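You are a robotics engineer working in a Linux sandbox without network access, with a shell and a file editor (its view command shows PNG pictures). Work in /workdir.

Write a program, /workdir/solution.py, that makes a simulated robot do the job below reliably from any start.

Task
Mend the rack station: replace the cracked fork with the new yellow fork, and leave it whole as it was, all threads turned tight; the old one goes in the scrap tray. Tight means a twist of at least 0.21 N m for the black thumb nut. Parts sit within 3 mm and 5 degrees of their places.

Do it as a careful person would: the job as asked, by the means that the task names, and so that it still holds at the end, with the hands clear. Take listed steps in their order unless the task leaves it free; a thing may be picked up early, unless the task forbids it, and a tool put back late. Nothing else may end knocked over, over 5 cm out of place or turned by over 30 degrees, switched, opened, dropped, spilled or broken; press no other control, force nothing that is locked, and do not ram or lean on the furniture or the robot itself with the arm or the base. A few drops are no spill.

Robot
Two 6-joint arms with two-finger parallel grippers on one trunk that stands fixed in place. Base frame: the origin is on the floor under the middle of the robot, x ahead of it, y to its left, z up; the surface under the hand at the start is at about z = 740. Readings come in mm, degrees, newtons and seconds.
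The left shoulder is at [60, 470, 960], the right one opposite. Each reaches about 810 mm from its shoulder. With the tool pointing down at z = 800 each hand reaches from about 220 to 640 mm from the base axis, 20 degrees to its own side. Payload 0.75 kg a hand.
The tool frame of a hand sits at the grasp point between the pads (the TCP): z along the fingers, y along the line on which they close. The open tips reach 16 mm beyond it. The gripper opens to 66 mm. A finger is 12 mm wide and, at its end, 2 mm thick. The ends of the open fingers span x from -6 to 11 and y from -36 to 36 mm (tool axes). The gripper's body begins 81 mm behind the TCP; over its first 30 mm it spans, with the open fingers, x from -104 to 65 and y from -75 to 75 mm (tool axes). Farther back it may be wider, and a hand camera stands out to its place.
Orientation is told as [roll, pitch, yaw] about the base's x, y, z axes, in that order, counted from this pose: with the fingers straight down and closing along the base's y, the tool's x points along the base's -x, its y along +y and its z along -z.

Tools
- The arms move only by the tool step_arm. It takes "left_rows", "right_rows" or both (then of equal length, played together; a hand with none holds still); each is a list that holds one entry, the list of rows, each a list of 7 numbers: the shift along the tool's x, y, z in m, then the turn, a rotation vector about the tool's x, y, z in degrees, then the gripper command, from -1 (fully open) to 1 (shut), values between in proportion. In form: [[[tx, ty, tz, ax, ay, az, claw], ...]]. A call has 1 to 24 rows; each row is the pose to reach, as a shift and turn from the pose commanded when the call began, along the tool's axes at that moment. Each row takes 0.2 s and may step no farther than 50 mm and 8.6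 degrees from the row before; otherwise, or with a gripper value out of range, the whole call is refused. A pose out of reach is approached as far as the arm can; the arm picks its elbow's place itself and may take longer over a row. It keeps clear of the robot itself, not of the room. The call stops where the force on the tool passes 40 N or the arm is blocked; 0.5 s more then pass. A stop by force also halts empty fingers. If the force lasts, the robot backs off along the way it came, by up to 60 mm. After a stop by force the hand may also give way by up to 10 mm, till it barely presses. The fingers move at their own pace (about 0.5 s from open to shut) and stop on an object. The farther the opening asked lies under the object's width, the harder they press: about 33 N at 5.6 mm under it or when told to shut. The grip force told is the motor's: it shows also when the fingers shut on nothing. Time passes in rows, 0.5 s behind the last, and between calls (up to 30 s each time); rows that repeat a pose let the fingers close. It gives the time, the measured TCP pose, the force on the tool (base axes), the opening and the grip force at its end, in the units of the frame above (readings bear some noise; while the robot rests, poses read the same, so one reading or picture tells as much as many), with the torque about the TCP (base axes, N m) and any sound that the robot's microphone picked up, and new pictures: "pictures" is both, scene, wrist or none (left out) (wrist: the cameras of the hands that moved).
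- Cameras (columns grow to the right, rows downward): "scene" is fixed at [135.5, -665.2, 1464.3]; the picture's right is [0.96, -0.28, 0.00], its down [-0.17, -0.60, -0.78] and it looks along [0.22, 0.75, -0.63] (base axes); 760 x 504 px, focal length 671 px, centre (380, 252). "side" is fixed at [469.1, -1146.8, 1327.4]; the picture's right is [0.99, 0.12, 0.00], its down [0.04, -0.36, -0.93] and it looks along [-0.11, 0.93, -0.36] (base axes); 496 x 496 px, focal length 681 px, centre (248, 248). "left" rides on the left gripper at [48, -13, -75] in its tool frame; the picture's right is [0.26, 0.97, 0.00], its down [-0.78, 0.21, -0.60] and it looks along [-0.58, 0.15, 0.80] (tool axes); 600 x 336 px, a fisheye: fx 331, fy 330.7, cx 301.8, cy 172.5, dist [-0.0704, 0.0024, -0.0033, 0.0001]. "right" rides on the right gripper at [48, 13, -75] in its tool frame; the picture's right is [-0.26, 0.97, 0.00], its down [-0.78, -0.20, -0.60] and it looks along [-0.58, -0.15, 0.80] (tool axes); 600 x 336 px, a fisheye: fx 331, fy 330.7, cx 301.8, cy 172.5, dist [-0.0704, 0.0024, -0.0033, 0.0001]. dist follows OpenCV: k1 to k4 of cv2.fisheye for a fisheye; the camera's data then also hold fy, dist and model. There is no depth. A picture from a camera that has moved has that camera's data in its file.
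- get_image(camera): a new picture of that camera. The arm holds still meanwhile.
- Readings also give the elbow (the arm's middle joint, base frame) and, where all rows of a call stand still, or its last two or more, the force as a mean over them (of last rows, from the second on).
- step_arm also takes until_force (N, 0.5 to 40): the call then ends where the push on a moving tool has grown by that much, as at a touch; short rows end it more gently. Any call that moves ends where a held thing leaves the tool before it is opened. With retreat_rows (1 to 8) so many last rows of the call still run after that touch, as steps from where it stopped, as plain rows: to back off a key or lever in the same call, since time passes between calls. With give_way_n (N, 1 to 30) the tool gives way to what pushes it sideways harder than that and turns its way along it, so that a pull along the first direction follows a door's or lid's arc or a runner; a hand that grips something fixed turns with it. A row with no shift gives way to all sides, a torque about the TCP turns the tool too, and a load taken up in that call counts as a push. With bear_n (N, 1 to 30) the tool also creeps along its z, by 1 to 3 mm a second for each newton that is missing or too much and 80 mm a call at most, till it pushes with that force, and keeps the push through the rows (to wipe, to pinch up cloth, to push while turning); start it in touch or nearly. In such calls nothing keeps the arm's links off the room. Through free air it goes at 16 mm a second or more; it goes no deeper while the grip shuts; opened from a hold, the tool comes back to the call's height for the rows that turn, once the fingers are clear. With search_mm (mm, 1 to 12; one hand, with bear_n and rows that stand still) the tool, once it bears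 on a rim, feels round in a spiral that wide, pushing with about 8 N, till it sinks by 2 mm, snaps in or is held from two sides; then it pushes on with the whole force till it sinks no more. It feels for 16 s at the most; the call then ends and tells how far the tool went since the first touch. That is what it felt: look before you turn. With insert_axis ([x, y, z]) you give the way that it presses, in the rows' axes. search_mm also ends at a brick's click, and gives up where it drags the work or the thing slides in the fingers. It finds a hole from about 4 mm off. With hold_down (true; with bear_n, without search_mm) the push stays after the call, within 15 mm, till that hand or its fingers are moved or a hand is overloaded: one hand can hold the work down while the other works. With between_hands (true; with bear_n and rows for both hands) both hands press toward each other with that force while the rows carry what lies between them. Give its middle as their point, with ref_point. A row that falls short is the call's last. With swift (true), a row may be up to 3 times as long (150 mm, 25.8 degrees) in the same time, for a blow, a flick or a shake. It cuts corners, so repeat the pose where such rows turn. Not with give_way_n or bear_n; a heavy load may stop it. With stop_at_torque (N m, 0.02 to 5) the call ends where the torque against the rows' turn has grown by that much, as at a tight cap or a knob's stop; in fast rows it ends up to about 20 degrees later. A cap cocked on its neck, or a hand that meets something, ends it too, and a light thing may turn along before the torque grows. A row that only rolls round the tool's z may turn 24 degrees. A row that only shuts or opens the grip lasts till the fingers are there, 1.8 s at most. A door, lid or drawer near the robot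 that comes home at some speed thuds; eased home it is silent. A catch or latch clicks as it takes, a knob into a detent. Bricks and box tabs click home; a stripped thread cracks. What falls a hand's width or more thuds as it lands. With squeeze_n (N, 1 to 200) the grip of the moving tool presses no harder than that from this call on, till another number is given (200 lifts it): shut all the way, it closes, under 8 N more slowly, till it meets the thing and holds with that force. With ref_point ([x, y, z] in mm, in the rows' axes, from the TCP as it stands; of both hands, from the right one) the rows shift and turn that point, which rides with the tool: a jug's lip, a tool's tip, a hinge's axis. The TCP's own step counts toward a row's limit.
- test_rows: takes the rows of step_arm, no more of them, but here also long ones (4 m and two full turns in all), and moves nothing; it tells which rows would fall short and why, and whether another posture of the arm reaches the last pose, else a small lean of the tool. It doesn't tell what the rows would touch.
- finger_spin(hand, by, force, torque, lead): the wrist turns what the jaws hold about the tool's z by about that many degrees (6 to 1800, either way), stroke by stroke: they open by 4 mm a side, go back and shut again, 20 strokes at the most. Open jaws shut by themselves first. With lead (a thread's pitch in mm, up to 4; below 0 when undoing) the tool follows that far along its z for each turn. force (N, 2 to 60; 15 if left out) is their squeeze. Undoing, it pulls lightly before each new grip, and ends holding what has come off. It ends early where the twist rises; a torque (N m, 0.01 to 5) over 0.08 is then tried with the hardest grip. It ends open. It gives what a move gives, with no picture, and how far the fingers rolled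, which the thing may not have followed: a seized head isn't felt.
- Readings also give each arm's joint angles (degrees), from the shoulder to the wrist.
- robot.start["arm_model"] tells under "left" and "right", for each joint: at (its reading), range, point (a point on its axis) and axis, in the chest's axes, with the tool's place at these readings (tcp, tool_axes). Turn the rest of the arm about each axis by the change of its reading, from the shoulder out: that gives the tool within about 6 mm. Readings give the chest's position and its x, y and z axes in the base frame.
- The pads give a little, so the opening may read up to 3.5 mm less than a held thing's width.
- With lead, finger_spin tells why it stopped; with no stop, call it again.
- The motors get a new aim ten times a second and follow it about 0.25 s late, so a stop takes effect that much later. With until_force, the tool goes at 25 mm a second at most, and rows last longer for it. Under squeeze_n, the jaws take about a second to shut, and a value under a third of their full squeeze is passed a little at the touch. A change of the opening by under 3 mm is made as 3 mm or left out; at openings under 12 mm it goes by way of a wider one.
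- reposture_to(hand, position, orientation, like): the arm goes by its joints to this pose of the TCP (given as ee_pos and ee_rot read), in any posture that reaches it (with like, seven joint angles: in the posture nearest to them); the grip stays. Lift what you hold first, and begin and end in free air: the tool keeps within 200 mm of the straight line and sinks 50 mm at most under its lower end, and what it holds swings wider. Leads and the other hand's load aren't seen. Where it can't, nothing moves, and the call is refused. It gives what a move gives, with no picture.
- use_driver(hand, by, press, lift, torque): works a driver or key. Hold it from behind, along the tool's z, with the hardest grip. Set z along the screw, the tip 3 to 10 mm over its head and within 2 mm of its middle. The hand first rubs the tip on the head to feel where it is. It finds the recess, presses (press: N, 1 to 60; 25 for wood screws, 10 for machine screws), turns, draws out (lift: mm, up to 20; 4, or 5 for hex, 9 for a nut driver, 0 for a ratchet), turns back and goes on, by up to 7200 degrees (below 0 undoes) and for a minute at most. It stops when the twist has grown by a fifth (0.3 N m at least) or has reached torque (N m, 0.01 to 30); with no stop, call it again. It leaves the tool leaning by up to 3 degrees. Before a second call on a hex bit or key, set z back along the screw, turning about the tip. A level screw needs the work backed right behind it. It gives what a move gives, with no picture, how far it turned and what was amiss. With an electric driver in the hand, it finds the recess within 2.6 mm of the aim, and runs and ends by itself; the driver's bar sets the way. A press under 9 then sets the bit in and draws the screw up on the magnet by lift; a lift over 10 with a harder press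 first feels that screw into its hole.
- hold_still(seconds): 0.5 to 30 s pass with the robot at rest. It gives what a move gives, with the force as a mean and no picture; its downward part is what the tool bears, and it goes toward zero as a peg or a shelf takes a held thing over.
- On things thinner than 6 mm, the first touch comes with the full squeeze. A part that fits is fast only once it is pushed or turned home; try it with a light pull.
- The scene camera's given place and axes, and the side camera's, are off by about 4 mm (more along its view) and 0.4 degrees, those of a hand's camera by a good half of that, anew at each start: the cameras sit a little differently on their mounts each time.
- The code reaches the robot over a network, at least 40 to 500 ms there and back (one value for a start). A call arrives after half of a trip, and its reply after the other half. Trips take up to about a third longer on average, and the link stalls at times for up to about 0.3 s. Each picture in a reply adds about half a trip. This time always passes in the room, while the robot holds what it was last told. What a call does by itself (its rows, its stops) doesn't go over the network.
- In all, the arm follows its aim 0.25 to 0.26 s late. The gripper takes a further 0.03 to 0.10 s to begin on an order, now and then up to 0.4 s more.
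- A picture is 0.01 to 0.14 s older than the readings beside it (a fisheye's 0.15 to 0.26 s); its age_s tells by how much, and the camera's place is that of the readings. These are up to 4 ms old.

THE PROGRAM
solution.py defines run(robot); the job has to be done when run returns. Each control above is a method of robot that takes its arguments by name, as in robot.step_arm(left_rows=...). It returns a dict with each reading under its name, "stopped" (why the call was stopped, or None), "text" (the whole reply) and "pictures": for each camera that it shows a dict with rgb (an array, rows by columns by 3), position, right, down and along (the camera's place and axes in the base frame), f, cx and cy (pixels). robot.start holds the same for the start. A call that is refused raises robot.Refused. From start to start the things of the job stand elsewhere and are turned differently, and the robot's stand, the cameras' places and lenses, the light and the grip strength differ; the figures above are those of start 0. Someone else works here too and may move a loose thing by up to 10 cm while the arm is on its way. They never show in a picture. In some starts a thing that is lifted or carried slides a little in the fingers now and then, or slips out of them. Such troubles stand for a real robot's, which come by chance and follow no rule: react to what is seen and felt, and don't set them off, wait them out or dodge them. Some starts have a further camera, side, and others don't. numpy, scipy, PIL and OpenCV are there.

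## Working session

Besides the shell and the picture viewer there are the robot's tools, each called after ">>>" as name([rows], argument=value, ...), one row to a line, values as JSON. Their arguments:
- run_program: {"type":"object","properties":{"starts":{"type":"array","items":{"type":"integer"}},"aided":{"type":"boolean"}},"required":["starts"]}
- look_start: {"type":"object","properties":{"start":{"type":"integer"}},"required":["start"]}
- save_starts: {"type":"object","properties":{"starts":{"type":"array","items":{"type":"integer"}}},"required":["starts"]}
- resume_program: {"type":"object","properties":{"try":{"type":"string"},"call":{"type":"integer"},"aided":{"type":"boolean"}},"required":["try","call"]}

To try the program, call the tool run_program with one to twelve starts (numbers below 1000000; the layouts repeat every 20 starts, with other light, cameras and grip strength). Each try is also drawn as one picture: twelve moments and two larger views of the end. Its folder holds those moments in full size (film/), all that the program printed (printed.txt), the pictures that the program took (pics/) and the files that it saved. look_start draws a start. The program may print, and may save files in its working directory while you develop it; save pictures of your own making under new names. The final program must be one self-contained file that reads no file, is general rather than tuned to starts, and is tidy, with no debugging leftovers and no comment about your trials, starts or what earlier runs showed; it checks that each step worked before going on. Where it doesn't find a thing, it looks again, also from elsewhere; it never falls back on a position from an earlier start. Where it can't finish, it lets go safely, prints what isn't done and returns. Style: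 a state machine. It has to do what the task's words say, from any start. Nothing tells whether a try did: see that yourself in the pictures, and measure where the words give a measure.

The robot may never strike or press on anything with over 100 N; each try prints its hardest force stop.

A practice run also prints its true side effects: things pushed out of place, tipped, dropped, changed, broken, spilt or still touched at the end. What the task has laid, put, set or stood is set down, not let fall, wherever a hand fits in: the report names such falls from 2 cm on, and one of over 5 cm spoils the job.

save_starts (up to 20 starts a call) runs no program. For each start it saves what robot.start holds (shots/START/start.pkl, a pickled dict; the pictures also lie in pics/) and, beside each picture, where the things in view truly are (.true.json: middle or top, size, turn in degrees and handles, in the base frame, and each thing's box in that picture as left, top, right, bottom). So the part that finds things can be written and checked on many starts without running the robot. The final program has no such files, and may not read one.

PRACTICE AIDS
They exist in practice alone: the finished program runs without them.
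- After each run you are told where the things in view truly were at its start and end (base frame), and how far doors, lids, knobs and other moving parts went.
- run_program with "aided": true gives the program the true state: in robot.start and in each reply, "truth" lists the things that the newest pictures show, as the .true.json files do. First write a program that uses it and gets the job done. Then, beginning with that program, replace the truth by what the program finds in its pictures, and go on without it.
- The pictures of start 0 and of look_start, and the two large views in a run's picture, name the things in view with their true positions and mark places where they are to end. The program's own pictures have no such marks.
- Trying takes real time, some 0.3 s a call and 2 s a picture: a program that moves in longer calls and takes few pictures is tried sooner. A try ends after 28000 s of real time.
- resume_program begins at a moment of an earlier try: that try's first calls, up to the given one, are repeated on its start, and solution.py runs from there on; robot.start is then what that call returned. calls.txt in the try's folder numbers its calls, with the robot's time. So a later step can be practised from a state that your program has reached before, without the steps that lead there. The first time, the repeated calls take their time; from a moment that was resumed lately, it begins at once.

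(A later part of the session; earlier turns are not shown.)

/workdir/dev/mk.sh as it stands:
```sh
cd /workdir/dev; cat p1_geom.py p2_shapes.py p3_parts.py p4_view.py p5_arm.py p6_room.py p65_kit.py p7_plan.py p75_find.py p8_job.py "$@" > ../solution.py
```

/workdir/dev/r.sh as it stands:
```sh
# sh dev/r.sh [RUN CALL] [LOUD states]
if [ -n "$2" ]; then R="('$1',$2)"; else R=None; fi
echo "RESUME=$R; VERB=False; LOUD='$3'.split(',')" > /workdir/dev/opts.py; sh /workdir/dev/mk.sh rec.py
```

```bash
cd /workdir && cat dev/p5_arm.py
```

```text
# --------------------------------------------------------------------------
# The arms
# --------------------------------------------------------------------------

TOOL_LENGTH = 199.75
FULL_REACH = 604.5
WRIST_REACH = 601.0
FULL_GAP = 66.0
PLAY = np.array([0.32, 0.8, 0.42, 0.09, 0.17, 0.36])
SAG = np.array([0.0, -0.03, -0.8, -0.1, 0.35, 0.0])
STRETCH_SAG = np.array([0.0, -0.36, 0.58, 0.0, -0.3, 0.0])
JOINT_MARGIN = np.array([5.0, 5.0, 5.0, 5.0, 5.0, 9.0])
LEAST_WRIST_BEND = 11.0
SOFT_LANDING = (8, 15, 15, 12, 9, 6, 4, 3, 2, 1.5, 1, 0.5, 0.2, 0, 0)
TIPS = pose((0, 0, 13))
WANDER = np.array([1.0, 1.0, 1.0, 0.4, 0.4, 0.4])
MOUNT_DOUBT = spread(2, 2, 2.5, 0.25, 0.25, 0.25)


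class Chain:
    """An arm's six joints."""

    def __init__(self, model, chest):
        used = [k for k, axis in enumerate(model["axis"]) if any(axis)]
        self.used = used
        self.rest = np.array(model["at"], float)[used]
        self.limits = np.array(model["range"], float)[used]
        self.limits[4, 0] = LEAST_WRIST_BEND
        self.axes = unit(np.array(model["axis"], float)[used] @ chest[:3, :3].T)
        self.points = carry(chest, np.array(model["point"], float)[used])
        u, _, v = np.linalg.svd(np.array(model["tool_axes"], float).T)
        self.tool = chest @ pose(model["tcp"], u @ v)
        self.shoulder = self.points[1]
        self.clockwise = np.sign(self.axes[5] @ self.tool[:3, 2])

    def forward(self, joints):
        """The tool's pose, and how it is nudged by a degree of each joint."""
        link = np.eye(4)
        axes, points = [], []
        for axis, point, swing in zip(self.axes, self.points, turn(self.axes * (joints - self.rest)[:, None])):
            axes.append(link[:3, :3] @ axis)
            points.append(carry(link, point))
            link = link @ pose(point - swing @ point, swing)
        tool = link @ self.tool
        return tool, np.r_[np.radians(1) * np.cross(axes, tool[:3, 3] - points).T, np.array(axes).T]

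    def seed(self, target):
        """Joint angles in the usual posture, with the shoulder and the wrist turned toward the target."""
        joints = self.rest.copy()
        before, after = self.tool[:2, 3] - self.shoulder[:2], target[:2, 3] - self.shoulder[:2]
        joints[0] += np.sign(self.axes[0][2]) * wrap(np.degrees(np.arctan2(*after[::-1]) - np.arctan2(*before[::-1])))
        joints[5] += self.clockwise * yaw_of(inv(self.forward(joints)[0]) @ target)
        return joints

    def solve(self, target, joints):
        joints = np.array(joints, float)
        wrist = target[:3, 3] - TOOL_LENGTH * target[:3, 2] - self.shoulder
        target = pose(-unit(wrist) * max(np.linalg.norm(wrist) - FULL_REACH, 0)) @ target
        for _ in range(40):
            tool, jacobian = self.forward(joints)
            miss = between(tool, target)
            if np.abs(miss).max() < 0.003:
                break
            step = np.linalg.solve(jacobian.T @ jacobian + 1e-5 * np.eye(6), jacobian.T @ miss)
            joints += step * min(1, 15 / np.abs(step).max())
            joints[2] = max(joints[2], 14.0)
        return joints

    def stretch(self, tool):
        return np.linalg.norm(tool[:3, 3] - TOOL_LENGTH * tool[:3, 2] - self.shoulder)


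class Arm:
    """One arm. Poses given to it are true ones; it allows for its own misreading and its joints' friction."""

    def __init__(self, robot, side):
        self.robot, self.side = robot, side
        start = robot.start
        u, _, v = np.linalg.svd(np.array(start["chest axes"], float).T)
        self.chain = Chain(start["arm_model"][side], pose(start["chest position"], u @ v))
        self.absorb(start)
        self.aim = self.read.copy()
        self.claw = -1.0
        self.sag = SAG.copy()
        self.lead = np.zeros(6)
        self.bias = np.zeros(18)
        self.bias_doubt = spread(1.5, 1, 1, 2.5, 2.5, 2, 10, 10, 3, 1, 1, 1.5, *WANDER)
        self.last_seen = self.read.copy()
        view = View(start["pictures"][side])
        self.mount = inv(locate(view, fingers(self.gap), inv(view.told) @ self.read, MOUNT_DOUBT).at)

    def absorb(self, reply):
        def value(name):
            return reply[f"{self.side}_{name}"]

        self.read = pose(value("ee_pos"), Rotation.from_euler("xyz", value("ee_rot"), degrees=True).as_matrix() @ DOWN)
        self.joints = self.chain.solve(self.read, np.array(value("joint angles"), float)[self.chain.used])
        self.gap, self.torque = value("finger_gap"), np.array(value("torque"), float)

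    # What the arm reads against where it is.

    def bias_map(self, joints):
        return np.c_[self.chain.forward(joints)[1], np.eye(6), np.eye(6)]

    @property
    def tool(self):
        return nudge(self.read, self.bias_map(self.joints) @ self.bias)

    @property
    def camera(self):
        return self.tool @ self.mount

    def as_read(self, target):
        read, joints = target, self.chain.seed(target)
        for _ in range(3):
            joints = self.chain.solve(read, joints)
            read = nudge(target, -self.bias_map(joints) @ self.bias)
        return read

    def wander(self):
        """Lets the local part of the misreading fade with the way travelled."""
        step = between(self.last_seen, self.read)
        kept = np.exp(-(1.0 + np.linalg.norm(step[:3]) + np.linalg.norm(step[3:])) / 150)
        fade = np.r_[np.ones(12), np.full(6, kept)]
        self.bias *= fade
        self.bias_doubt *= np.outer(fade, fade)
        self.bias_doubt[12:, 12:] += (1 - kept ** 2) * spread(*WANDER)
        self.last_seen = self.read.copy()

    def tool_doubt(self):
        mapping = self.bias_map(self.joints)
        return mapping @ self.bias_doubt @ mapping.T

    def learn(self, tool, doubt):
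        """Takes in that the tool is at this pose, which leaves this doubt."""
        mapping = self.bias_map(self.joints)
        before = self.tool_doubt()
        gain = self.bias_doubt @ mapping.T @ np.linalg.inv(before)
        self.bias = self.bias + gain @ (between(self.read, tool) - mapping @ self.bias)
        self.bias_doubt = self.bias_doubt - gain @ (before - doubt) @ gain.T

    # Seeing.

    def look(self):
        view = View(self.robot.get_image(camera=self.side)["pictures"][self.side])
        view.blockers = seen_from(self.mount, fingers(self.gap))
        self.wander()
        return view

    def sight(self, view, group, at, doubt=np.zeros((6, 6)), others=(), least=0.5):
        """Finds a group near the pose at, and learns from that where the tool is. Gives its pose and the fit."""
        tool, own = self.tool, self.tool_doubt()
        back = inv(self.camera)
        turned = np.kron(np.eye(2), back[:3, :3])
        lever = np.eye(6)
        lever[:3, 3:] = np.radians(1) * np.cross(np.eye(3), at[:3, 3] - tool[:3, 3]).T
        moved = -turned @ lever
        prior = moved @ own @ moved.T + turned @ doubt @ turned.T
        fit = locate(view, group, back @ at, prior, seen_from(self.camera, others))
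        if fit.score < least:
            return None, fit
        known = np.linalg.inv(prior)
        at = nudge(at, doubt @ turned.T @ known @ between(back @ at, fit.at))
        gain = own @ moved.T @ known
        self.learn(at @ inv(self.mount @ fit.at), own - gain @ (prior - fit.doubt) @ gain.T)
        return at, fit

    # Moving.

    def within_reach(self, target, lift=0.0):
        """The target, leant about the fingertips as little as lets the arm reach it and a lift above it."""
        high = raised(target, lift)
        spare = WRIST_REACH + self.chain.stretch(high) - self.chain.stretch(self.as_read(high))
        axis = unit(np.cross(target[:3, 3] - self.chain.shoulder, UP))
        for lean in np.arange(0, 45, 0.5):
            leant = nudge(target @ TIPS, np.r_[0, 0, 0, lean * axis]) @ inv(TIPS)
            if self.chain.stretch(raised(leant, lift)) <= spare:
                break
        return leant

    def joints_at(self, read):
        joints = self.chain.solve(read, self.chain.seed(read))
        joints[5] = wrap(joints[5])
        return joints

    def reaches(self, target, lift):
        """Whether the target and a lift above it lie within the arm's length and its joints' ranges."""
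        if self.chain.stretch(raised(target, lift)) > WRIST_REACH + 25:
            return False
        read = self.as_read(raised(target, lift))
        joints = self.joints_at(read)
        low, high = self.chain.limits.T + JOINT_MARGIN * np.array([[1], [-1]])
        return self.chain.stretch(read) <= WRIST_REACH + 1 and bool(np.all((joints > low) & (joints < high)))

    def send(self, aims, **options):
        """Plays commanded poses as rows."""
        rows = []
        for aim in aims:
            step = inv(self.aim) @ aim
            rows.append([*map(float, step[:3, 3] / 1000), *map(float, turn_of(step)), float(self.claw)])
        reply = self.robot.step_arm(**{f"{self.side}_rows": [rows]}, **options)
        self.absorb(reply)
        self.aim = self.read if reply["stopped"] or "out of reach" in reply["text"] else aims[-1]
        return reply

    def play_joints(self, path):
        """Plays commanded joint angles, in as many rows and calls as they need."""
        aims, last = [], self.aim
        for joints in path:
            step = between(last, self.chain.forward(joints)[0])
            count = int(max(np.linalg.norm(step[:3]) / 48, np.linalg.norm(step[3:]) / 8.2)) + 1
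            aims += [nudge(last, step * (k + 1) / count) for k in range(count)]
            last = aims[-1]
        for k in range(0, len(aims), 24):
            reply = self.send(aims[k:k + 24])
            if self.aim is self.read:
                break
        return reply

    def follow(self, way, free=True, fade=1.0):
        """Goes through these joint angles, each joint led by its friction's play; free moves teach the sag."""
        begin, path = self.joints, []
        for before, joints in zip([begin, *way], way):
            self.lead = np.clip(fade * self.lead + (joints - before) / 0.1, -1, 1)
            path.append(joints + self.sag + STRETCH_SAG / np.sin(np.radians(joints[2] / 2)) + self.lead * PLAY)
        reply = self.play_joints(path)
        if free and not reply["stopped"]:
            short = way[-1] - self.joints
            self.sag += 0.5 * short / max(1.0, np.abs(short).max() / 1.5)
        return reply

    def course(self, begin, end, pace):
        """Read poses on the straight way, with the wrist turning the way that its range allows, and staying bent."""
        first, last = self.joints_at(begin), self.joints_at(end)
        twist = self.chain.clockwise * (last[5] - first[5])
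        step = between(begin, end @ rolled(-twist))
        count = int(max(np.linalg.norm(step[:3]) / pace, np.linalg.norm(step[3:] + twist * end[:3, 2]) / 7)) + 1
        shares = [*np.arange(1, count) / count, 1 - 0.4 / count, 1 - 0.1 / count, 1, 1]
        if abs(last[3] - first[3]) > 45:
            return [pose(begin[:3, 3] + share * step[:3], self.chain.forward(first + share * (last - first))[0][:3, :3])
                    for share in shares]
        return [nudge(begin, step * share) @ rolled(twist * share) for share in shares]

    def way_through(self, reads):
        way = [self.joints]
        for read in reads:
            way.append(self.chain.solve(read, way[-1]))
        return way[1:]

    def go(self, target, pace=30.0, free=True, wiggle=0.0):
        """Goes straight to the target by pace a row, the wrist circling by wiggle degrees on the way."""
        way = self.way_through(self.course(self.read, self.as_read(self.within_reach(target)), pace))
        for k in range(len(way) - 3):
            way[k] = way[k] + wiggle * np.array([0, 0, 0, np.cos(1.1 * k), np.sin(1.1 * k), 2 * np.sin(0.7 * k)])
        return self.follow(way, free)

    def settle(self, target, flat, height):
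        """Lands on the target anew until it is met within flat and height, which widen try by try. Tells if it is."""
        goal = self.as_read(target)
        for slack in (1, 1, 1.2, 1.4, 1.7, 2.0, 2.3, 2.6):
            miss = between(self.read, goal) / slack
            if np.linalg.norm(miss[:2]) <= flat and abs(miss[2]) <= height and np.abs(miss[3:]).max() <= flat:
                return True
            if self.follow(self.way_through(raised(goal, rise) for rise in SOFT_LANDING), fade=0.8)["stopped"]:
                break
        return False

    @property
    def twist(self):
        """Where the wrist stands in its range, clockwise from above."""
        return self.chain.clockwise * self.joints[5]

    def roll(self, angle, pace=23.0, rest=0, **options):
        """Turns the wrist alone, clockwise from above for angles above zero, and rests for so many rows."""
        count = int(abs(angle) / pace) + 1
        aims = [self.aim @ rolled(angle * (k + 1) / count) for k in range(count)]
        reply = self.send(aims + aims[-1:] * rest, **options)
        if reply["stopped"]:
            self.follow([self.joints], free=False)
        return reply

    @property
    def resistance(self):
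        """The torque against a clockwise turn of the wrist."""
        return -self.torque @ self.read[:3, 2]

    def fingers_to(self, gap, **options):
        self.claw = 1 - 2 * gap / FULL_GAP
        return self.send([self.aim] * 2, **options)


def hand_at(x, y, z, yaw, lean=0.0):
    """The tool pointing down, its fingers swung by lean away from its camera's side."""
    return upright(x, y, z, yaw) @ tipped(-lean) @ pose(matrix=DOWN)


def pinch_at(x, y, z, yaw, lean=0.0):
    """The same, with the middle of the fingertips at that place."""
    return hand_at(x, y, z, yaw, lean) @ pose((-3.5, 0, -14))


def drawn_up(tool, height):
    """The tool moved upward along the faces of its fingers."""
    return pose(height * unit(UP - tool[2, 1] * tool[:3, 1])) @ tool
```

```bash
cd /workdir && cat dev/p65_kit.py dev/p7_plan.py
```

```text
# --------------------------------------------------------------------------
# The loose parts
# --------------------------------------------------------------------------

Place = Enum("Place", "SEAT TABLE TRAY HAND ASTRAY LOST")


class Setback(Exception):
    """A step has not worked out."""


class DeadEnd(Setback):
    """A step has failed in a way that another try will hardly mend."""


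@dataclass(eq=False)
class Part:
    """A loose thing: what is known of its kind, and where it is believed to be."""
    name: str
    shape: Shape
    period: int = 360           # the turn after which it looks the same; zero if it is round
    tint: tuple = None
    seat: np.ndarray = None     # its pose in the station's frame
    lead: float = 0.0           # the height over its seat at which it meets its pins or studs
    rest: float = 0.0           # the height over its seat at which it lies until it is screwed down
    width: float = 0.0
    opening: float = FULL_GAP
    grips: list = ()            # poses of the tool in its frame, the better ones first
    pinches: list = ()          # more of them, for when it has gone astray
    lies: tuple = (0,)          # the tips at which it may come to lie after a fall, the likelier ones first
    lays: tuple = (0,)          # the tips at which it may be laid down, each a step farther from upright
    sames: list = ()            # its own turns that cannot be told apart
    twins: list = ()            # its own turns that only a close look tells apart
    place: Place = Place.LOST
    at: np.ndarray = None
    tight: bool = True
    run_down: bool = True
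    failures: int = 0

    @property
    def cloud(self):
        return self.shape.points[::3]

    @property
    def group(self):
        return [(self.shape, pose())]

    @property
    def top(self):
        return self.shape.points[:, 2].max()

    @property
    def lift(self):
        """How far it must rise from its seat to come free."""
        return self.lead + 8

    def middle(self, at=None):
        return carry(self.at if at is None else at, self.shape.middle)

    def width_in(self, grip):
        return self.top if abs(grip[2, 1]) > 0.7 else self.width

    def alike(self, at):
        """Of the poses that look the same as this one: the one most like its last, if possible top side up."""
        last = pose() if self.at is None else self.at
        poses = [at] + [at @ same for same in self.sames]
        return max(poses, key=lambda at: 3 * at[2, 2] + np.sum(at[:3, :3] * last[:3, :3]))


def flipped(height):
    """Upside down in the room between zero and this height."""
    return raised(tipped(180), height)


def fork_part(name, shape, tint):
    grips = [hand_at(-18, 0, 20, 0, 20), hand_at(-22, 0, 18.5, 180, -18), hand_at(-28, 0, 19, 0),
             hand_at(-30, 0, 19, 180), hand_at(-16, 0, 20, 0, 32), hand_at(-20, 0, 20, 180, 20),
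             hand_at(-20, 0, 18.5, 0, -18)]
    grips += [pinch_at(x, 0, 5.3, yaw, lean) for x, lean, yaw in product((-24, -42), (10, -8), (0, 180))]
    pinches = [pinch_at(x, 0, 6.5, yaw, lean) for x, yaw, lean in product((-20, -45, 10), (0, 180), range(0, 360, 10))]
    return Part(name, shape, tint=tint, seat=pose((0, 0, BLOCK_TOP)), lead=PIN_TOP - BLOCK_TOP, width=55.0,
                grips=grips, pinches=pinches, lies=(0, 90, 180, 35, -35, 140, -140), lays=(0, 90, 180),
                twins=[flipped(12) @ rolled(180)])


def bar_part():
    grips = [pinch_at(0, 5 * side, 6.3, -90 * side, lean) for lean, side in product((0, 14, 28, -12), (1, -1))]
    pinches = [inv(BAR.lying(tip)) @ pinch_at(0, y, 13 if tip else 6.3, yaw, lean)
               for tip, y, yaw, lean in product((0, 90, -90), (0, 20, -20, 38, -38), (90, -90), (0, 20, -20, 40))]
    return Part("the clamp bar", BAR, 180, seat=pose((0, 0, BAR_SEAT)), lead=STUD_TOP - BAR_SEAT, width=23.6,
                opening=40.0, grips=grips, pinches=pinches, lies=(0, 90), lays=(0, 50, -50),
                sames=[rolled(180), flipped(12), flipped(12) @ rolled(180)])


def nut_part(name, side):
    grips = [pinch_at(0, 0, 12, way * yaw, lean) for yaw, lean, way in product((50, 20, 80), (0, 24), (1, -1))]
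    pinches = [pinch_at(0, 0, z, yaw, lean) for z, yaw, lean in product((12, 10), (0, 180), range(0, 360, 6))]
    return Part(name, NUT, 0, seat=pose((0, side * STUD_Y, NUT_SEAT)), lead=STUD_TOP - NUT_SEAT, rest=8.0, width=28.6,
                opening=44.0, grips=grips, pinches=pinches, lies=(0, 90, 180, 42), lays=(0, 15, 95, 180),
                twins=[flipped(26.1)])


def holder_part():
    grips = [pinch_at(0, 0, 62.5, way * yaw, lean)
             for yaw, lean, way in product((60, 30, 90, 0, 135), (0, 20), (1, -1))]
    pinches = [pinch_at(0, 0, 65, yaw, way * lean)
               for yaw, lean, way in product(range(0, 360, 15), range(30, 80, 8), (1, -1))]
    return Part("the tool holder", HOLDER, 180, seat=pose((SLOT_X, 0, HOLDER_SEAT)), width=29.5, grips=grips,
                pinches=pinches, lies=(0, 90, 105), sames=[rolled(180)],
                twins=[rolled(angle) for angle in range(15, 180, 15)])


class Kit:
    """All loose things of the job."""

    def __init__(self):
        self.tray = Part("the scrap tray", TRAY, 180, RED, sames=[rolled(180)])
        self.old_fork = fork_part("the cracked fork", OLD_FORK, OCHRE)
        self.new_fork = fork_part("the yellow fork", NEW_FORK, YELLOW)
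        self.bar = bar_part()
        self.nuts = [nut_part("the right nut", -1), nut_part("the left nut", 1)]
        self.holder = holder_part()
        self.all = [self.old_fork, self.new_fork, self.bar, *self.nuts, self.holder, self.tray]

    def those(self, *places):
        return [part for part in self.all if part.place in places]

    def things(self, *but):
        return [(part.shape, part.at) for part in self.those(Place.SEAT, Place.TABLE, Place.TRAY, Place.ASTRAY)
                if part not in but]

    def undone(self):
        """The parts that are not where they belong, each with its goal, in the order of the work."""
        goals = [(part, Place.SEAT) for part in (self.new_fork, self.bar, *self.nuts[::-1], self.holder)]
        return [(part, goal) for part, goal in [(self.old_fork, Place.TRAY), *goals] if part.place is not goal]

    def nut_to_turn(self):
        """Over the new fork and the bar: a nut that only lies on its stud, else the higher loose one if both are on."""
        if not self.new_fork.place is self.bar.place is Place.SEAT:
            return None
        loose = [nut for nut in self.nuts if nut.place is Place.SEAT and not nut.tight]
        if not all(nut.place is Place.SEAT for nut in self.nuts):
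            loose = [nut for nut in loose if not nut.run_down]
        return max(loose, key=lambda nut: nut.at[2, 3], default=None)

    def need(self):
        """The part that has to move next and its goal, or None. What covers an empty seat has to come off first."""
        covers = []
        if self.new_fork.place is not Place.SEAT:
            covers = [self.holder, *self.nuts, self.bar]
        elif self.bar.place is not Place.SEAT:
            covers = self.nuts
        needs = [(part, Place.TABLE) for part in covers if part.place is Place.SEAT] + self.undone()
        return needs[0] if needs else None


# --------------------------------------------------------------------------
# The choice of arm, grip and place for each move
# --------------------------------------------------------------------------

BETWEEN_ARMS = pose((320, 0, TABLE_Z))
EASY_REACH = 550.0
SPINNING_GRIP = hand_at(0, 0, 25, 0)
ALL_TURNS = sorted(range(-165, 181, 15), key=abs)
RIGHTS_ITSELF = 55


@dataclass
class Move:
    """One part's way from its start to a target; grip is the tool's pose in the part's frame."""
    part: Part
    arm: Arm
    grip: np.ndarray
    opening: float
    start: np.ndarray
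    goal: Place
    target: np.ndarray
    lay: float = None           # for a part that has gone astray, the tip at which it is laid down

    @property
    def width(self):
        return self.part.width_in(self.grip)


def headroom(tool, gap):
    """How well a hand stays off the table; a millimetre at its fingers counts as ten at its body."""
    body, tips = (np.min(points @ tool[2, :3]) + tool[2, 3] - TABLE_Z for points in (HAND_BODY, finger_points(gap)))
    return min(body, 10 * tips)


class Planner:
    """Finds a way for one part among all the others. Variants and repeated failures shuffle the choices."""

    def __init__(self, part, kit, arms, station, ground, variant=0):
        self.part, self.kit, self.arms, self.station, self.variant = part, kit, arms, station, variant
        self.relief = Relief(ground, [(BASE, station)] + kit.things(part))
        self.seat = station @ part.seat
        self.unease = min(max(part.failures - 1, 0), 3)
        self.extra = 0

    def dice(self, count):
        seed = self.variant, self.kit.all.index(self.part), self.part.failures
        return np.random.default_rng(seed).normal(size=count)

    def ranked(self, choices, costs, shuffle):
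        """The choices by rising cost, each cost off by chance by about shuffle."""
        return [choices[k] for k in np.argsort(costs + shuffle * self.dice(len(choices)), kind="stable")]

    def opening(self, grip):
        """How wide the fingers go around the part: barely so where there is little room."""
        part = self.part
        return part.width_in(grip) + (part.opening - part.width if self.extra >= 0 or part.place is Place.SEAT else 8)

    def can(self, arm, at, grip, lift=12.0):
        """Whether the arm can hold the part so at this pose, and lift it."""
        tool = at @ grip
        return (arm.chain.stretch(tool) < WRIST_REACH + 25 and self.relief.admits(tool, self.opening(grip), self.extra)
                and arm.reaches(tool, lift))

    def holds(self):
        """Each arm with each grip, the better ones first: an arm near its full stretch is unsteady."""
        def stretch(arm, grip):
            return arm.chain.stretch(self.seat @ grip)

        if self.part.shape is NUT and self.part.place is Place.SEAT:
            arm = min(self.arms, key=lambda arm: stretch(arm, SPINNING_GRIP))
            facing = np.sign(self.seat[1, 3] - arm.chain.shoulder[1])
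            tools = [self.seat @ rolled(facing * yaw) @ SPINNING_GRIP for yaw in (50, 20, 80)]
            return [(arm, inv(self.seat) @ arm.within_reach(tool, self.part.lift)) for tool in tools]
        holds = [(arm, grip) for grip in self.part.grips for arm in self.arms]
        stretches = np.array([stretch(*hold) for hold in holds])
        costs = np.arange(len(holds)) // 2 / 4 + np.maximum(stretches - EASY_REACH, 0) / 15 + stretches / 1000
        return self.ranked(holds, costs, self.unease)

    def starts(self, at, holds, seated=False):
        """The holds that can take the part at this pose, each with that pose as a round part is turned for it."""
        poses = [at] if self.part.period or seated else [at @ rolled(angle) for angle in ALL_TURNS]
        poses.sort(key=lambda at: round(abs(at[2, 1]), 1))
        for arm, grip in holds:
            for at in poses:
                if self.can(arm, at, grip, self.part.lift if seated else 12.0):
                    yield arm, grip, at
                    break

    def targets(self, goal, tip):
        """The poses that the part may be put in, tipped by so much, the better ones first."""
        part = self.part
        if goal is Place.SEAT:
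            return [self.seat]
        if goal is Place.TRAY:
            spots, margin = carry(self.kit.tray.at, sheet(-36, 36, -16, 16, TRAY_FLOOR, 9)), 8
            spots = self.ranked(spots, np.linalg.norm(spots - self.kit.tray.at[:3, 3], axis=1), 10 * self.unease)
        else:
            spots, margin = self.free_spots(), 16 + self.extra
        heading = np.degrees(np.arctan2(-part.at[0, 1], part.at[1, 1]))
        turns = ALL_TURNS[:1 if part.shape is HOLDER and part.place is Place.SEAT else None]
        turned = [rolled(heading + angle) @ part.shape.lying(tip) for angle in turns]
        clouds = [carry(at, part.cloud) for at in turned]
        return (pose(spot) @ at for spot in spots for at, cloud in zip(turned, clouds)
                if self.relief.room(cloud + spot, margin) > -0.5)

    def free_spots(self):
        """Bare spots around the station: near it for low parts, away from all work for the tall holder."""
        x, y = self.station[:2, 3]
        spots = grid(x - 210, x + 31, y - 285, y + 271, 15)

        def away(at):
            return np.linalg.norm(spots - at[:3, 3], axis=1)

        if self.part.shape is HOLDER:
            work = [self.station, self.kit.tray.at, pose(self.kit.new_fork.middle())]
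            costs = -np.min([away(at) for at in work], axis=0) - 0.5 * away(BETWEEN_ARMS)
        elif self.part.shape in (OLD_FORK, NEW_FORK):
            costs = away(BETWEEN_ARMS)
        else:
            costs = away(self.seat) + 2 * np.maximum(170 - away(BETWEEN_ARMS), 0)
        needed = (self.kit.need() or [self.part])[0]
        if needed is not self.part and needed.place is not Place.SEAT:
            costs += 4 * np.maximum(170 - away(pose(needed.middle())), 0)
        return [spot for spot in self.ranked(spots, costs, 25 * (self.variant + self.unease))
                if self.relief.room(spot[None], 44 if self.part.shape is HOLDER else 30) > -0.5]

    def ends(self, goal, holds, tip=0):
        """Each target with each of the holds that can bring the part there."""
        for target in self.targets(goal, tip) if holds else ():
            for hold in holds:
                if self.can(hold[0], target, hold[1], self.part.lift if goal is Place.SEAT else 12.0):
                    yield hold, target

    def fetch(self, goal):
        """The move that brings the part to the goal, or to a spot on the table from where another hold can."""
        part, holds, seated = self.part, self.holds(), self.part.place is Place.SEAT
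        for relay, self.extra in ((False, 10), (False, 0), (True, 10), (True, 0), (False, -4), (True, -4)):
            starts = list(self.starts(self.seat if seated else part.at, holds, seated))
            later = [hold for hold in holds if relay and any(self.ends(goal, [hold]))]
            if relay and not later:
                continue
            for (arm, grip, at), target in self.ends(Place.TABLE if relay else goal, starts):
                if not relay or any(self.starts(target, later)):
                    return Move(part, arm, grip, self.opening(grip), at, Place.TABLE if relay else goal, target)
        return None

    def tipping_holds(self, at, tip):
        """The holds that keep the hand off the table at this pose and at that tip, the roomier ones first."""
        part = self.part
        lie, grips = raised(part.shape.lying(tip), TABLE_Z), part.grips + part.pinches
        poses = [at] if part.period else [at @ rolled(angle) for angle in ALL_TURNS]
        rooms = np.array([min(headroom(lie @ grip, gap), max(headroom(at @ grip, gap) for at in poses))
                          for grip, gap in ((grip, part.width_in(grip) + 10) for grip in grips)])
        choices = self.ranked(list(zip(grips, rooms)), -rooms, 5 * self.unease)
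        return [(arm, grip) for grip, room in choices if room > 4 for arm in self.arms]

    def righting(self):
        """The move that lays a stray part where the next can take it: upright, or else a step nearer to that."""
        part = self.part
        aims = [(Place.TRAY, tip, 0) for tip in (0, 180) if part.shape is OLD_FORK]
        aims += [(Place.TABLE, tip, nearer) for tip, nearer in zip(part.lays, (0, *part.lays))]
        for goal, tip, nearer in aims:
            holds, lie = self.tipping_holds(part.at, tip), part.shape.lying(tip)
            if tip > RIGHTS_ITSELF:
                settling, later = pose(), self.tipping_holds(raised(lie, TABLE_Z), nearer)[:12]
            else:
                settling, later = inv(lie) @ part.shape.lying(0), self.holds()
            for self.extra in (10, 0, -4):
                starts = list(islice(self.starts(part.at, holds), 12))
                for (arm, grip, at), target in islice(self.ends(goal, starts, tip), 0, 2500, 5):
                    if goal is Place.TRAY or any(self.starts(target @ settling, later)):
                        return Move(part, arm, grip, self.opening(grip), at, goal, target, tip)
        return None

    def put_away(self, move, grip):
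        """The target for the part as it is held: the move's own, if that will do."""
        wished, self.extra = move.target, -4
        grip = inv(wished) @ raised(wished @ grip, 4)
        if self.relief.room(carry(wished, self.part.cloud), 6) > -0.5:
            for _, _, target in self.starts(wished, [(move.arm, grip)]):
                return target
        for self.extra in (10, 0, -4):
            for _, target in self.ends(move.goal, [(move.arm, grip)], move.lay or 0):
                return target
        raise Setback(f"there is no room for {self.part.name}")


def rehearse(kit, arms, station, ground, variant, first=None):
    """Plays the rest of the job through in thought, after a first need if given: the moves, and whether they end it."""
    states = [(part.place, part.at) for part in kit.all]
    moves, need = [], first or kit.need()
    while need and len(moves) < 16:
        part, goal = need
        planner = Planner(part, kit, arms, station, ground, variant)
        move = None if part.place is Place.ASTRAY else planner.fetch(goal)
        if move is None and part.place is not Place.SEAT and part.at is states[kit.all.index(part)][1]:
            move = planner.righting()
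        if move is None:
            break
        moves.append(move)
        part.place = move.goal
        part.at = upright(*move.target[:2, 3], TABLE_Z, yaw_of(move.target)) if move.lay else move.target
        need = kit.need()
    for part, (place, at) in zip(kit.all, states):
        part.place, part.at = place, at
    return moves, need is None


def next_move(kit, arms, station, ground):
    """The move that rights the topmost stray part; else the first of a way that ends the job, or gets farthest."""
    for part in sorted(kit.those(Place.ASTRAY), key=lambda part: -part.middle()[2]):
        move = Planner(part, kit, arms, station, ground).righting()
        if move:
            return move
    nut = kit.nut_to_turn()
    first = (nut, Place.SEAT) if nut else None
    parked = [part for part in kit.those(Place.TABLE)[::-1] if part is not kit.tray]
    trials = [(variant, first) for variant in range(6)]
    trials += [(variant, (part, Place.TABLE)) for variant in (0, 1, 3) for part in parked]
    best = []
    for variant, opening in trials:
        moves, whole = rehearse(kit, arms, station, ground, variant, opening)
        if whole:
            return moves[0]
        if opening == first and len(moves) > len(best):
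            best = moves
    if not best:
        raise DeadEnd(f"no hand can move {(first or kit.need())[0].name}")
    return best[0]
```

```bash
cd /workdir
sh dev/r.sh "" "" ""; sh dev/mk.sh && python dev/lint.py; wc solution.py; sed -n 1,60p solution.py; grep -n "truth\|open(\|pickle" solution.py
```

```text
unused survey 1884
unused choose 1906
unused search 1921
unused approach 1954
unused grasp 1988
unused unscrew 2033
unused set_down 2048
unused lower_on 2080
unused tighten 2125
unused slide_in 2145
unused inspect 2191
unused recover 2199
unused retire 2219
attrs never read set()
triple blanks []
  2239  12637 104610 solution.py
"""Mends the rack station: the cracked fork goes into the scrap tray, and the yellow fork takes its place.

The holder, both thumb nuts, the clamp bar and the cracked fork come off in turn. The yellow fork goes on, the rest goes
back, and the nuts are turned tight. Things are found by fitting their shapes to the edges in the pictures; the same
fits tell where a hand truly is. Before each move the program chooses anew from where all parts are, so a part that has
fallen or been moved is looked for and then fetched like any other.
"""

from dataclasses import dataclass
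from enum import Enum
from itertools import chain, islice, product

import cv2
import numpy as np
from scipy.ndimage import maximum_filter1d
from scipy.spatial import ConvexHull
from scipy.spatial.transform import Rotation

# --------------------------------------------------------------------------
# Poses (4 x 4, millimetres and degrees)
# --------------------------------------------------------------------------

DOWN = np.diag([-1.0, 1.0, -1.0])
UP = np.array([0.0, 0.0, 1.0])


def unit(v):
    return v / (np.linalg.norm(v, axis=-1, keepdims=True) + 1e-12)


def turn(vector):
    return Rotation.from_rotvec(np.array(vector, float), degrees=True).as_matrix()


def turn_of(matrix):
    return Rotation.from_matrix(matrix[:3, :3]).as_rotvec(degrees=True)


def pose(place=(0, 0, 0), matrix=None):
    result = np.eye(4)
    result[:3, 3] = place
    if matrix is not None:
        result[:3, :3] = matrix
    return result


def upright(x, y, z, yaw=0.0):
    return pose((x, y, z), turn((0, 0, yaw)))


def raised(a, height):
    return pose((0, 0, height)) @ a


def rolled(angle):
    return pose(matrix=turn((0, 0, angle)))


def tipped(angle):
    return pose(matrix=turn((0, angle, 0)))
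```

```bash
cd /workdir && cat dev/rec.py; ls; ls runs 2>/dev/null | tail -5; df -h . | tail -1
```

```text
# ---- development wrapper ----
import pickle as _pk, traceback as _tb, sys as _sys, io as _io, os as _os, glob as _glob, time as _time
np.set_printoptions(precision=1,suppress=True,linewidth=200)
_out=open('out.txt','w')
def tilt_of(a): return float(np.degrees(np.arccos(np.clip(abs(a[2, 2]), 0, 1))))
class _Rec:
    def __init__(s,r,start,n0=0): s.__dict__.update(r=r,start=start,log=[('start',{},start)],n0=n0,last=r.start,seen={})
    @property
    def n(s): return s.n0+len(s.log)-1
    def __getattr__(s,n):
        a=getattr(s.r,n)
        if n=='Refused': return a
        def f(**k):
            res=a(**k); s.log.append((n,k,res)); s.__dict__['last']={**s.last,**res}
            if res.get('stopped') and 'torque grew' not in res['stopped'] or res.get('sound'): say('  !',str(res.get('stopped'))[:90],res.get('sound') or '')
            if 'out of reach' in res.get('text',''): say('  ! out of reach')
            return res
        return f
def say(*a): print(REC.n,*[('%.2f'%x if isinstance(x,(float,np.floating)) else x) for x in a],file=_out,flush=True)
def _nm(J,shape): return {BASE:'base',NUT:'nut',BAR:'bar',OLD_FORK:'old',NEW_FORK:'new',HOLDER:'holder',TRAY:'tray'}.get(shape,'fingers')
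_TN={'old':'cracked fork','new':'yellow fork','bar':'clamp bar','nut':'black thumb nut','holder':'empty tool holder','tray':'scrap tray'}
def _truth(J,part,at):
    T=REC.last.get('truth') or []; S0=getattr(J,'S0',None)
    c=[t for t in T if t['name']==_TN[_nm(J,part.shape)]]
    if not c or S0 is None: return ''
    mid=carry(S0@inv(J.station)@at,part.shape.middle); t=min(c,key=lambda t:np.linalg.norm(t['centre']-mid))
    return 'true-belief %s yaw %.0f tilt %.0f/%.0f'%(np.round(t['centre']-mid).astype(int),wrap(t['yaw']+90-yaw_of(S0@inv(J.station)@at),180) if part.period else 0,t['tilt'],tilt_of(at))
def _odd(J):
    r=[]
    for t in REC.last.get('truth',[]):
        c=[p for p in J.kit.all if _TN[_nm(J,p.shape)]==t['name'] and p.at is not None and p.place is not Place.LOST]
        if t['name'] in _TN.values() and not any(np.linalg.norm(carry(J.S0@inv(J.station)@p.at,p.shape.middle)-t['centre'])<5 and t['tilt']<5 for p in c):
            r.append('%s %s yaw %d tilt %d'%(t['name'],carry(inv(J.S0),t['centre']).astype(int),t['yaw'],t['tilt']))
    return r
def _patch(cls,name):
    def deco(f):
        old=getattr(cls,name); setattr(cls,name,lambda *a,**k:f(old,*a,**k))
    return deco
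@_patch(Arm,'sight')
def _(old,arm,view,group,at,*a,**k):
    t0=arm.tool; r=old(arm,view,group,at,*a,**k); nm=_nm(JOB,group[0][0]); d=between(t0,arm.tool)
    if nm=='base':
        if r[1].count>20 and (r[1].score<.42 or np.abs(d).max()>2 and STATE not in('SURVEY','APPROACH')) or VERB: say('  see',arm.side[0],r[1].score,r[1].count,d)
    elif nm=='nut' and STATE in LOUD and a and a[0][2,2]>4: say('  gauge',r[1].score,r[1].count,'h',float(JOB.nut_height()),'saw',None if r[0] is None else float(r[0][2,3]-836))
    elif r[0] is None or r[1].score<.52 or np.abs(between(at,r[0])).max()>2.5 or VERB: say('  '+nm,r[1].score,r[1].count,None if r[0] is None else between(at,r[0])[[0,1,5]],d if np.abs(d).max()>1 else '')
    return r
@_patch(Job,'watch_load')
def _(old,J,arm,view,load):
    h=J.held; old(J,arm,view,load); d=between(h,J.held); back=inv(arm.tool@arm.mount); at=inv(arm.mount)@J.held
    e=Edges(view,load.group,at,[(s,back@p) for s,p in J.things()]); sc=e.score(at)
    if VERB or sc<.45 or np.abs(d).max()>2.5: say('  held',sc,len(e.points),d,_truth(J,load,arm.tool@J.held))
@_patch(Job,'pick_out')
def _(old,J,view,camera,group,*a,**k):
    r=old(J,view,camera,group,*a,**k); (VERB or STATE!='SURVEY' or STATE in LOUD) and say('  pick',_nm(J,group[0][0]),r[1],None if r[0] is None else (r[0][:2,3],round(yaw_of(r[0])))); return r
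def _rel(J):
    m=J.move; arm=m.arm
    if m.part.place is Place.HAND: return 'part',between(pose(),inv(m.target)@arm.tool@J.held)
    return 'tool',between(pose(),inv(m.part.at@m.grip)@arm.tool)[:3]
@_patch(Job,'go')
def _(old,J,arm,target,**k):
    try: old(J,arm,target,**k)
    finally:
        if (VERB or STATE in LOUD) and J.move and k.get('pace',30)<3: say('  go' if k.get('free') is False else '  fly',_rel(J)[1],'lag %.1f'%between(arm.tool,target)[2])
@_patch(Arm,'settle')
def _(old,arm,target,*a,**k):
    n=REC.n; r=old(arm,target,*a,**k)
    if VERB or REC.n-n>5: say('  settle',REC.n-n,between(arm.tool,target))
    return r
@_patch(Arm,'roll')
def _(old,arm,angle,*a,**k):
    t=arm.twist; r=old(arm,angle,*a,**k)
    if arm.gap<35 and (VERB or STATE in LOUD): say('  roll %.0f got %.1f'%(angle,arm.twist-t),'T',float(arm.resistance),'e5 %.1f'%yaw_of(inv(arm.read)@arm.aim),'z',float((inv(JOB.station)@arm.tool)[2,3]),'gap',arm.gap)
    return r
@_patch(Job,'is_missing')
def _(old,J,part,sights,least=.5):
    fits=[locate(v,part.group,inv(c)@part.at,turned_doubt(PLACE_DOUBT,inv(c)),seen_from(c,J.things(part))) for v,c in sights]
    sc=[f.score for f in fits if f.count>=25]; r=old(J,part,sights,least)
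    if sc and (max(sc)<least+.12 or STATE in LOUD): say('  shows',part.name,['%.2f/%d'%(f.score,f.count) for f in fits],'MISSING' if r else '')
    return r
def _tip(at): return round(float(np.degrees(np.arccos(np.clip(at[2,2],-1,1)))))
@_patch(Finder,'hint')
def _(old,F,sights,*a):
    t0=_time.process_time(); r=old(F,sights,*a); say('  hint',len(sights),None if r is None else (carry(inv(F.station),F.part.middle(r)).astype(int),_tip(r)),'%.0fs'%(_time.process_time()-t0)); return r
@_patch(Finder,'identify')
def _(old,F,hint,sights):
    t0=_time.process_time(); r=old(F,hint,sights); say('  ident',len(sights),float(r[0]),carry(inv(F.station),F.part.middle(r[1])).astype(int),'tip',_tip(r[1]),_truth(JOB,F.part,r[1]),'%.0fs'%(_time.process_time()-t0)); return r
@_patch(Finder,'note')
def _(old,F,at):
    old(F,at); say('  FOUND',F.part.name,F.part.place.name)
def _objects(J): return dict([('robot',J.robot),('job',J),('kit',J.kit)]+[(a.side,a) for a in J.arms]+[(p.name,p) for p in J.kit.all])
_SKIP=('robot','chain','shape','grips','cloud','arms','kit','all','seat','width','opening','lead_','rest','period','tint','top','name','pinches','lies','lays','sames','twins')
def _snap(J,state):
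    objs=_objects(J); ids={id(o):k for k,o in objs.items()}
    data={k:{a:(('MOVE',vars(v)) if isinstance(v,Move) else ('PLACE',v.name) if isinstance(v,Place) else v) for a,v in vars(o).items() if a not in _SKIP and not (a=='lead' and isinstance(o,Part))} for k,o in objs.items() if k not in('robot','kit')}
    class P(_pk.Pickler):
        def persistent_id(s,o): return ids.get(id(o)) or ('@'+o.name if isinstance(o,Place) else None)
    b=_io.BytesIO(); P(b).dump(data); SNAPS[REC.n]=(state.name,b.getvalue())
def _restore(J,blob):
    objs=_objects(J)
    class U(_pk.Unpickler):
        def persistent_load(s,k): return Place[k[1:]] if k[0]=='@' else objs[k]
    for k,d in U(_io.BytesIO(blob)).load().items():
        for a,v in d.items(): setattr(objs[k],a,Move(**v[1]) if isinstance(v,tuple) and v and isinstance(v[0],str) and v[0]=='MOVE' else Place[v[1]] if isinstance(v,tuple) and v and isinstance(v[0],str) and v[0]=='PLACE' else v)
def _state(st):
    @_patch(Job,st.name.lower())
    def _(old,J):
        global STATE
        STATE=st.name; _snap(J,st); m=J.move; t0=_time.process_time()
        if st.name=='APPROACH':
            gi=[i for i,q in enumerate(m.part.grips) if np.allclose(q,m.grip)] if m.lay is None else 'lay %d leans %.0f %.0f'%(m.lay,tilt_of(m.start@m.grip),tilt_of(m.target@m.grip))
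            say('==',m.part.name,m.arm.side,'grip',gi,'~%.0f'%tilt_of(m.grip),'%.0f'%m.arm.chain.stretch(J.station@m.part.seat@m.grip),m.part.place.name,'->',m.goal.name,(inv(J.station)@m.target)[:2,3],'t=%d'%REC.last['time_s'])
        elif st.name not in('CHOOSE','GRASP','SET_DOWN','UNSCREW','SURVEY'): say(st.name)
        try: r=old(J)
        except Exception as e: say('  SETBACK',repr(e)[:200]); raise
        finally:
            if st.name=='SEARCH' and hasattr(J,'S0'): say('  truth',_odd(J))
        if st.name=='SURVEY':
            tr={t['name']:t for t in REC.start.get('truth',[])}
            if 'clamp bar' in tr: J.S0=upright(*tr['clamp bar']['centre'][:2],740)
            cv2.imwrite('ground.png',np.clip(Relief(J.ground,J.things()).heights[0]-740,0,127).astype(np.uint8)[::-1,::-1]*2)
        if st.name in('LOWER_ON','SLIDE_IN') and _truth(J,m.part,m.part.at): say('  placed',between(m.target,m.part.at),_truth(J,m.part,m.part.at))
        if _time.process_time()-t0>25: say('  cpu',_time.process_time()-t0)
        return r
for _s in State:
    if _s.name!='DONE': _state(_s)
SNAPS={}; STATE=''; EXP=None; FIX=lambda J:None
exec(open('/workdir/dev/opts.py').read())
def run(robot):
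    global REC,JOB
    try:
        if RESUME:
            old=_pk.load(open(_glob.glob('/workdir/runs/%s*/snaps.pkl'%RESUME[0])[0],'rb')); name,blob=old['snaps'][RESUME[1]]
            SNAPS.update({k:v for k,v in old['snaps'].items() if k<RESUME[1]})
            REC=_Rec(robot,old['start'],RESUME[1]); JOB=Job(REC); _restore(JOB,blob); FIX(JOB); EXP(JOB) if EXP else JOB.run(State[name])
        else:
            REC=_Rec(robot,robot.start); JOB=Job(REC); EXP(JOB) if EXP else JOB.run()
        say('END t=%d setbacks %d'%(REC.last['time_s'],JOB.setbacks),[p.name for p,g in JOB.kit.undone()] or '')
    except Exception: say(_tb.format_exc()); print(_tb.format_exc()[-900:])
    finally:
        _pk.dump(dict(start=REC.start,snaps=SNAPS),open('snaps.pkl','wb')); _pk.dump([None]*REC.n0+REC.log,open('log.pkl','wb'))
dev
pics
runs
sets
shots
solution.py
start0
tt.py
v
var
050_start34
050_start65
051_start0
051_start4
051_start8
/dev/vda        252G   16G   66G  19% /
```

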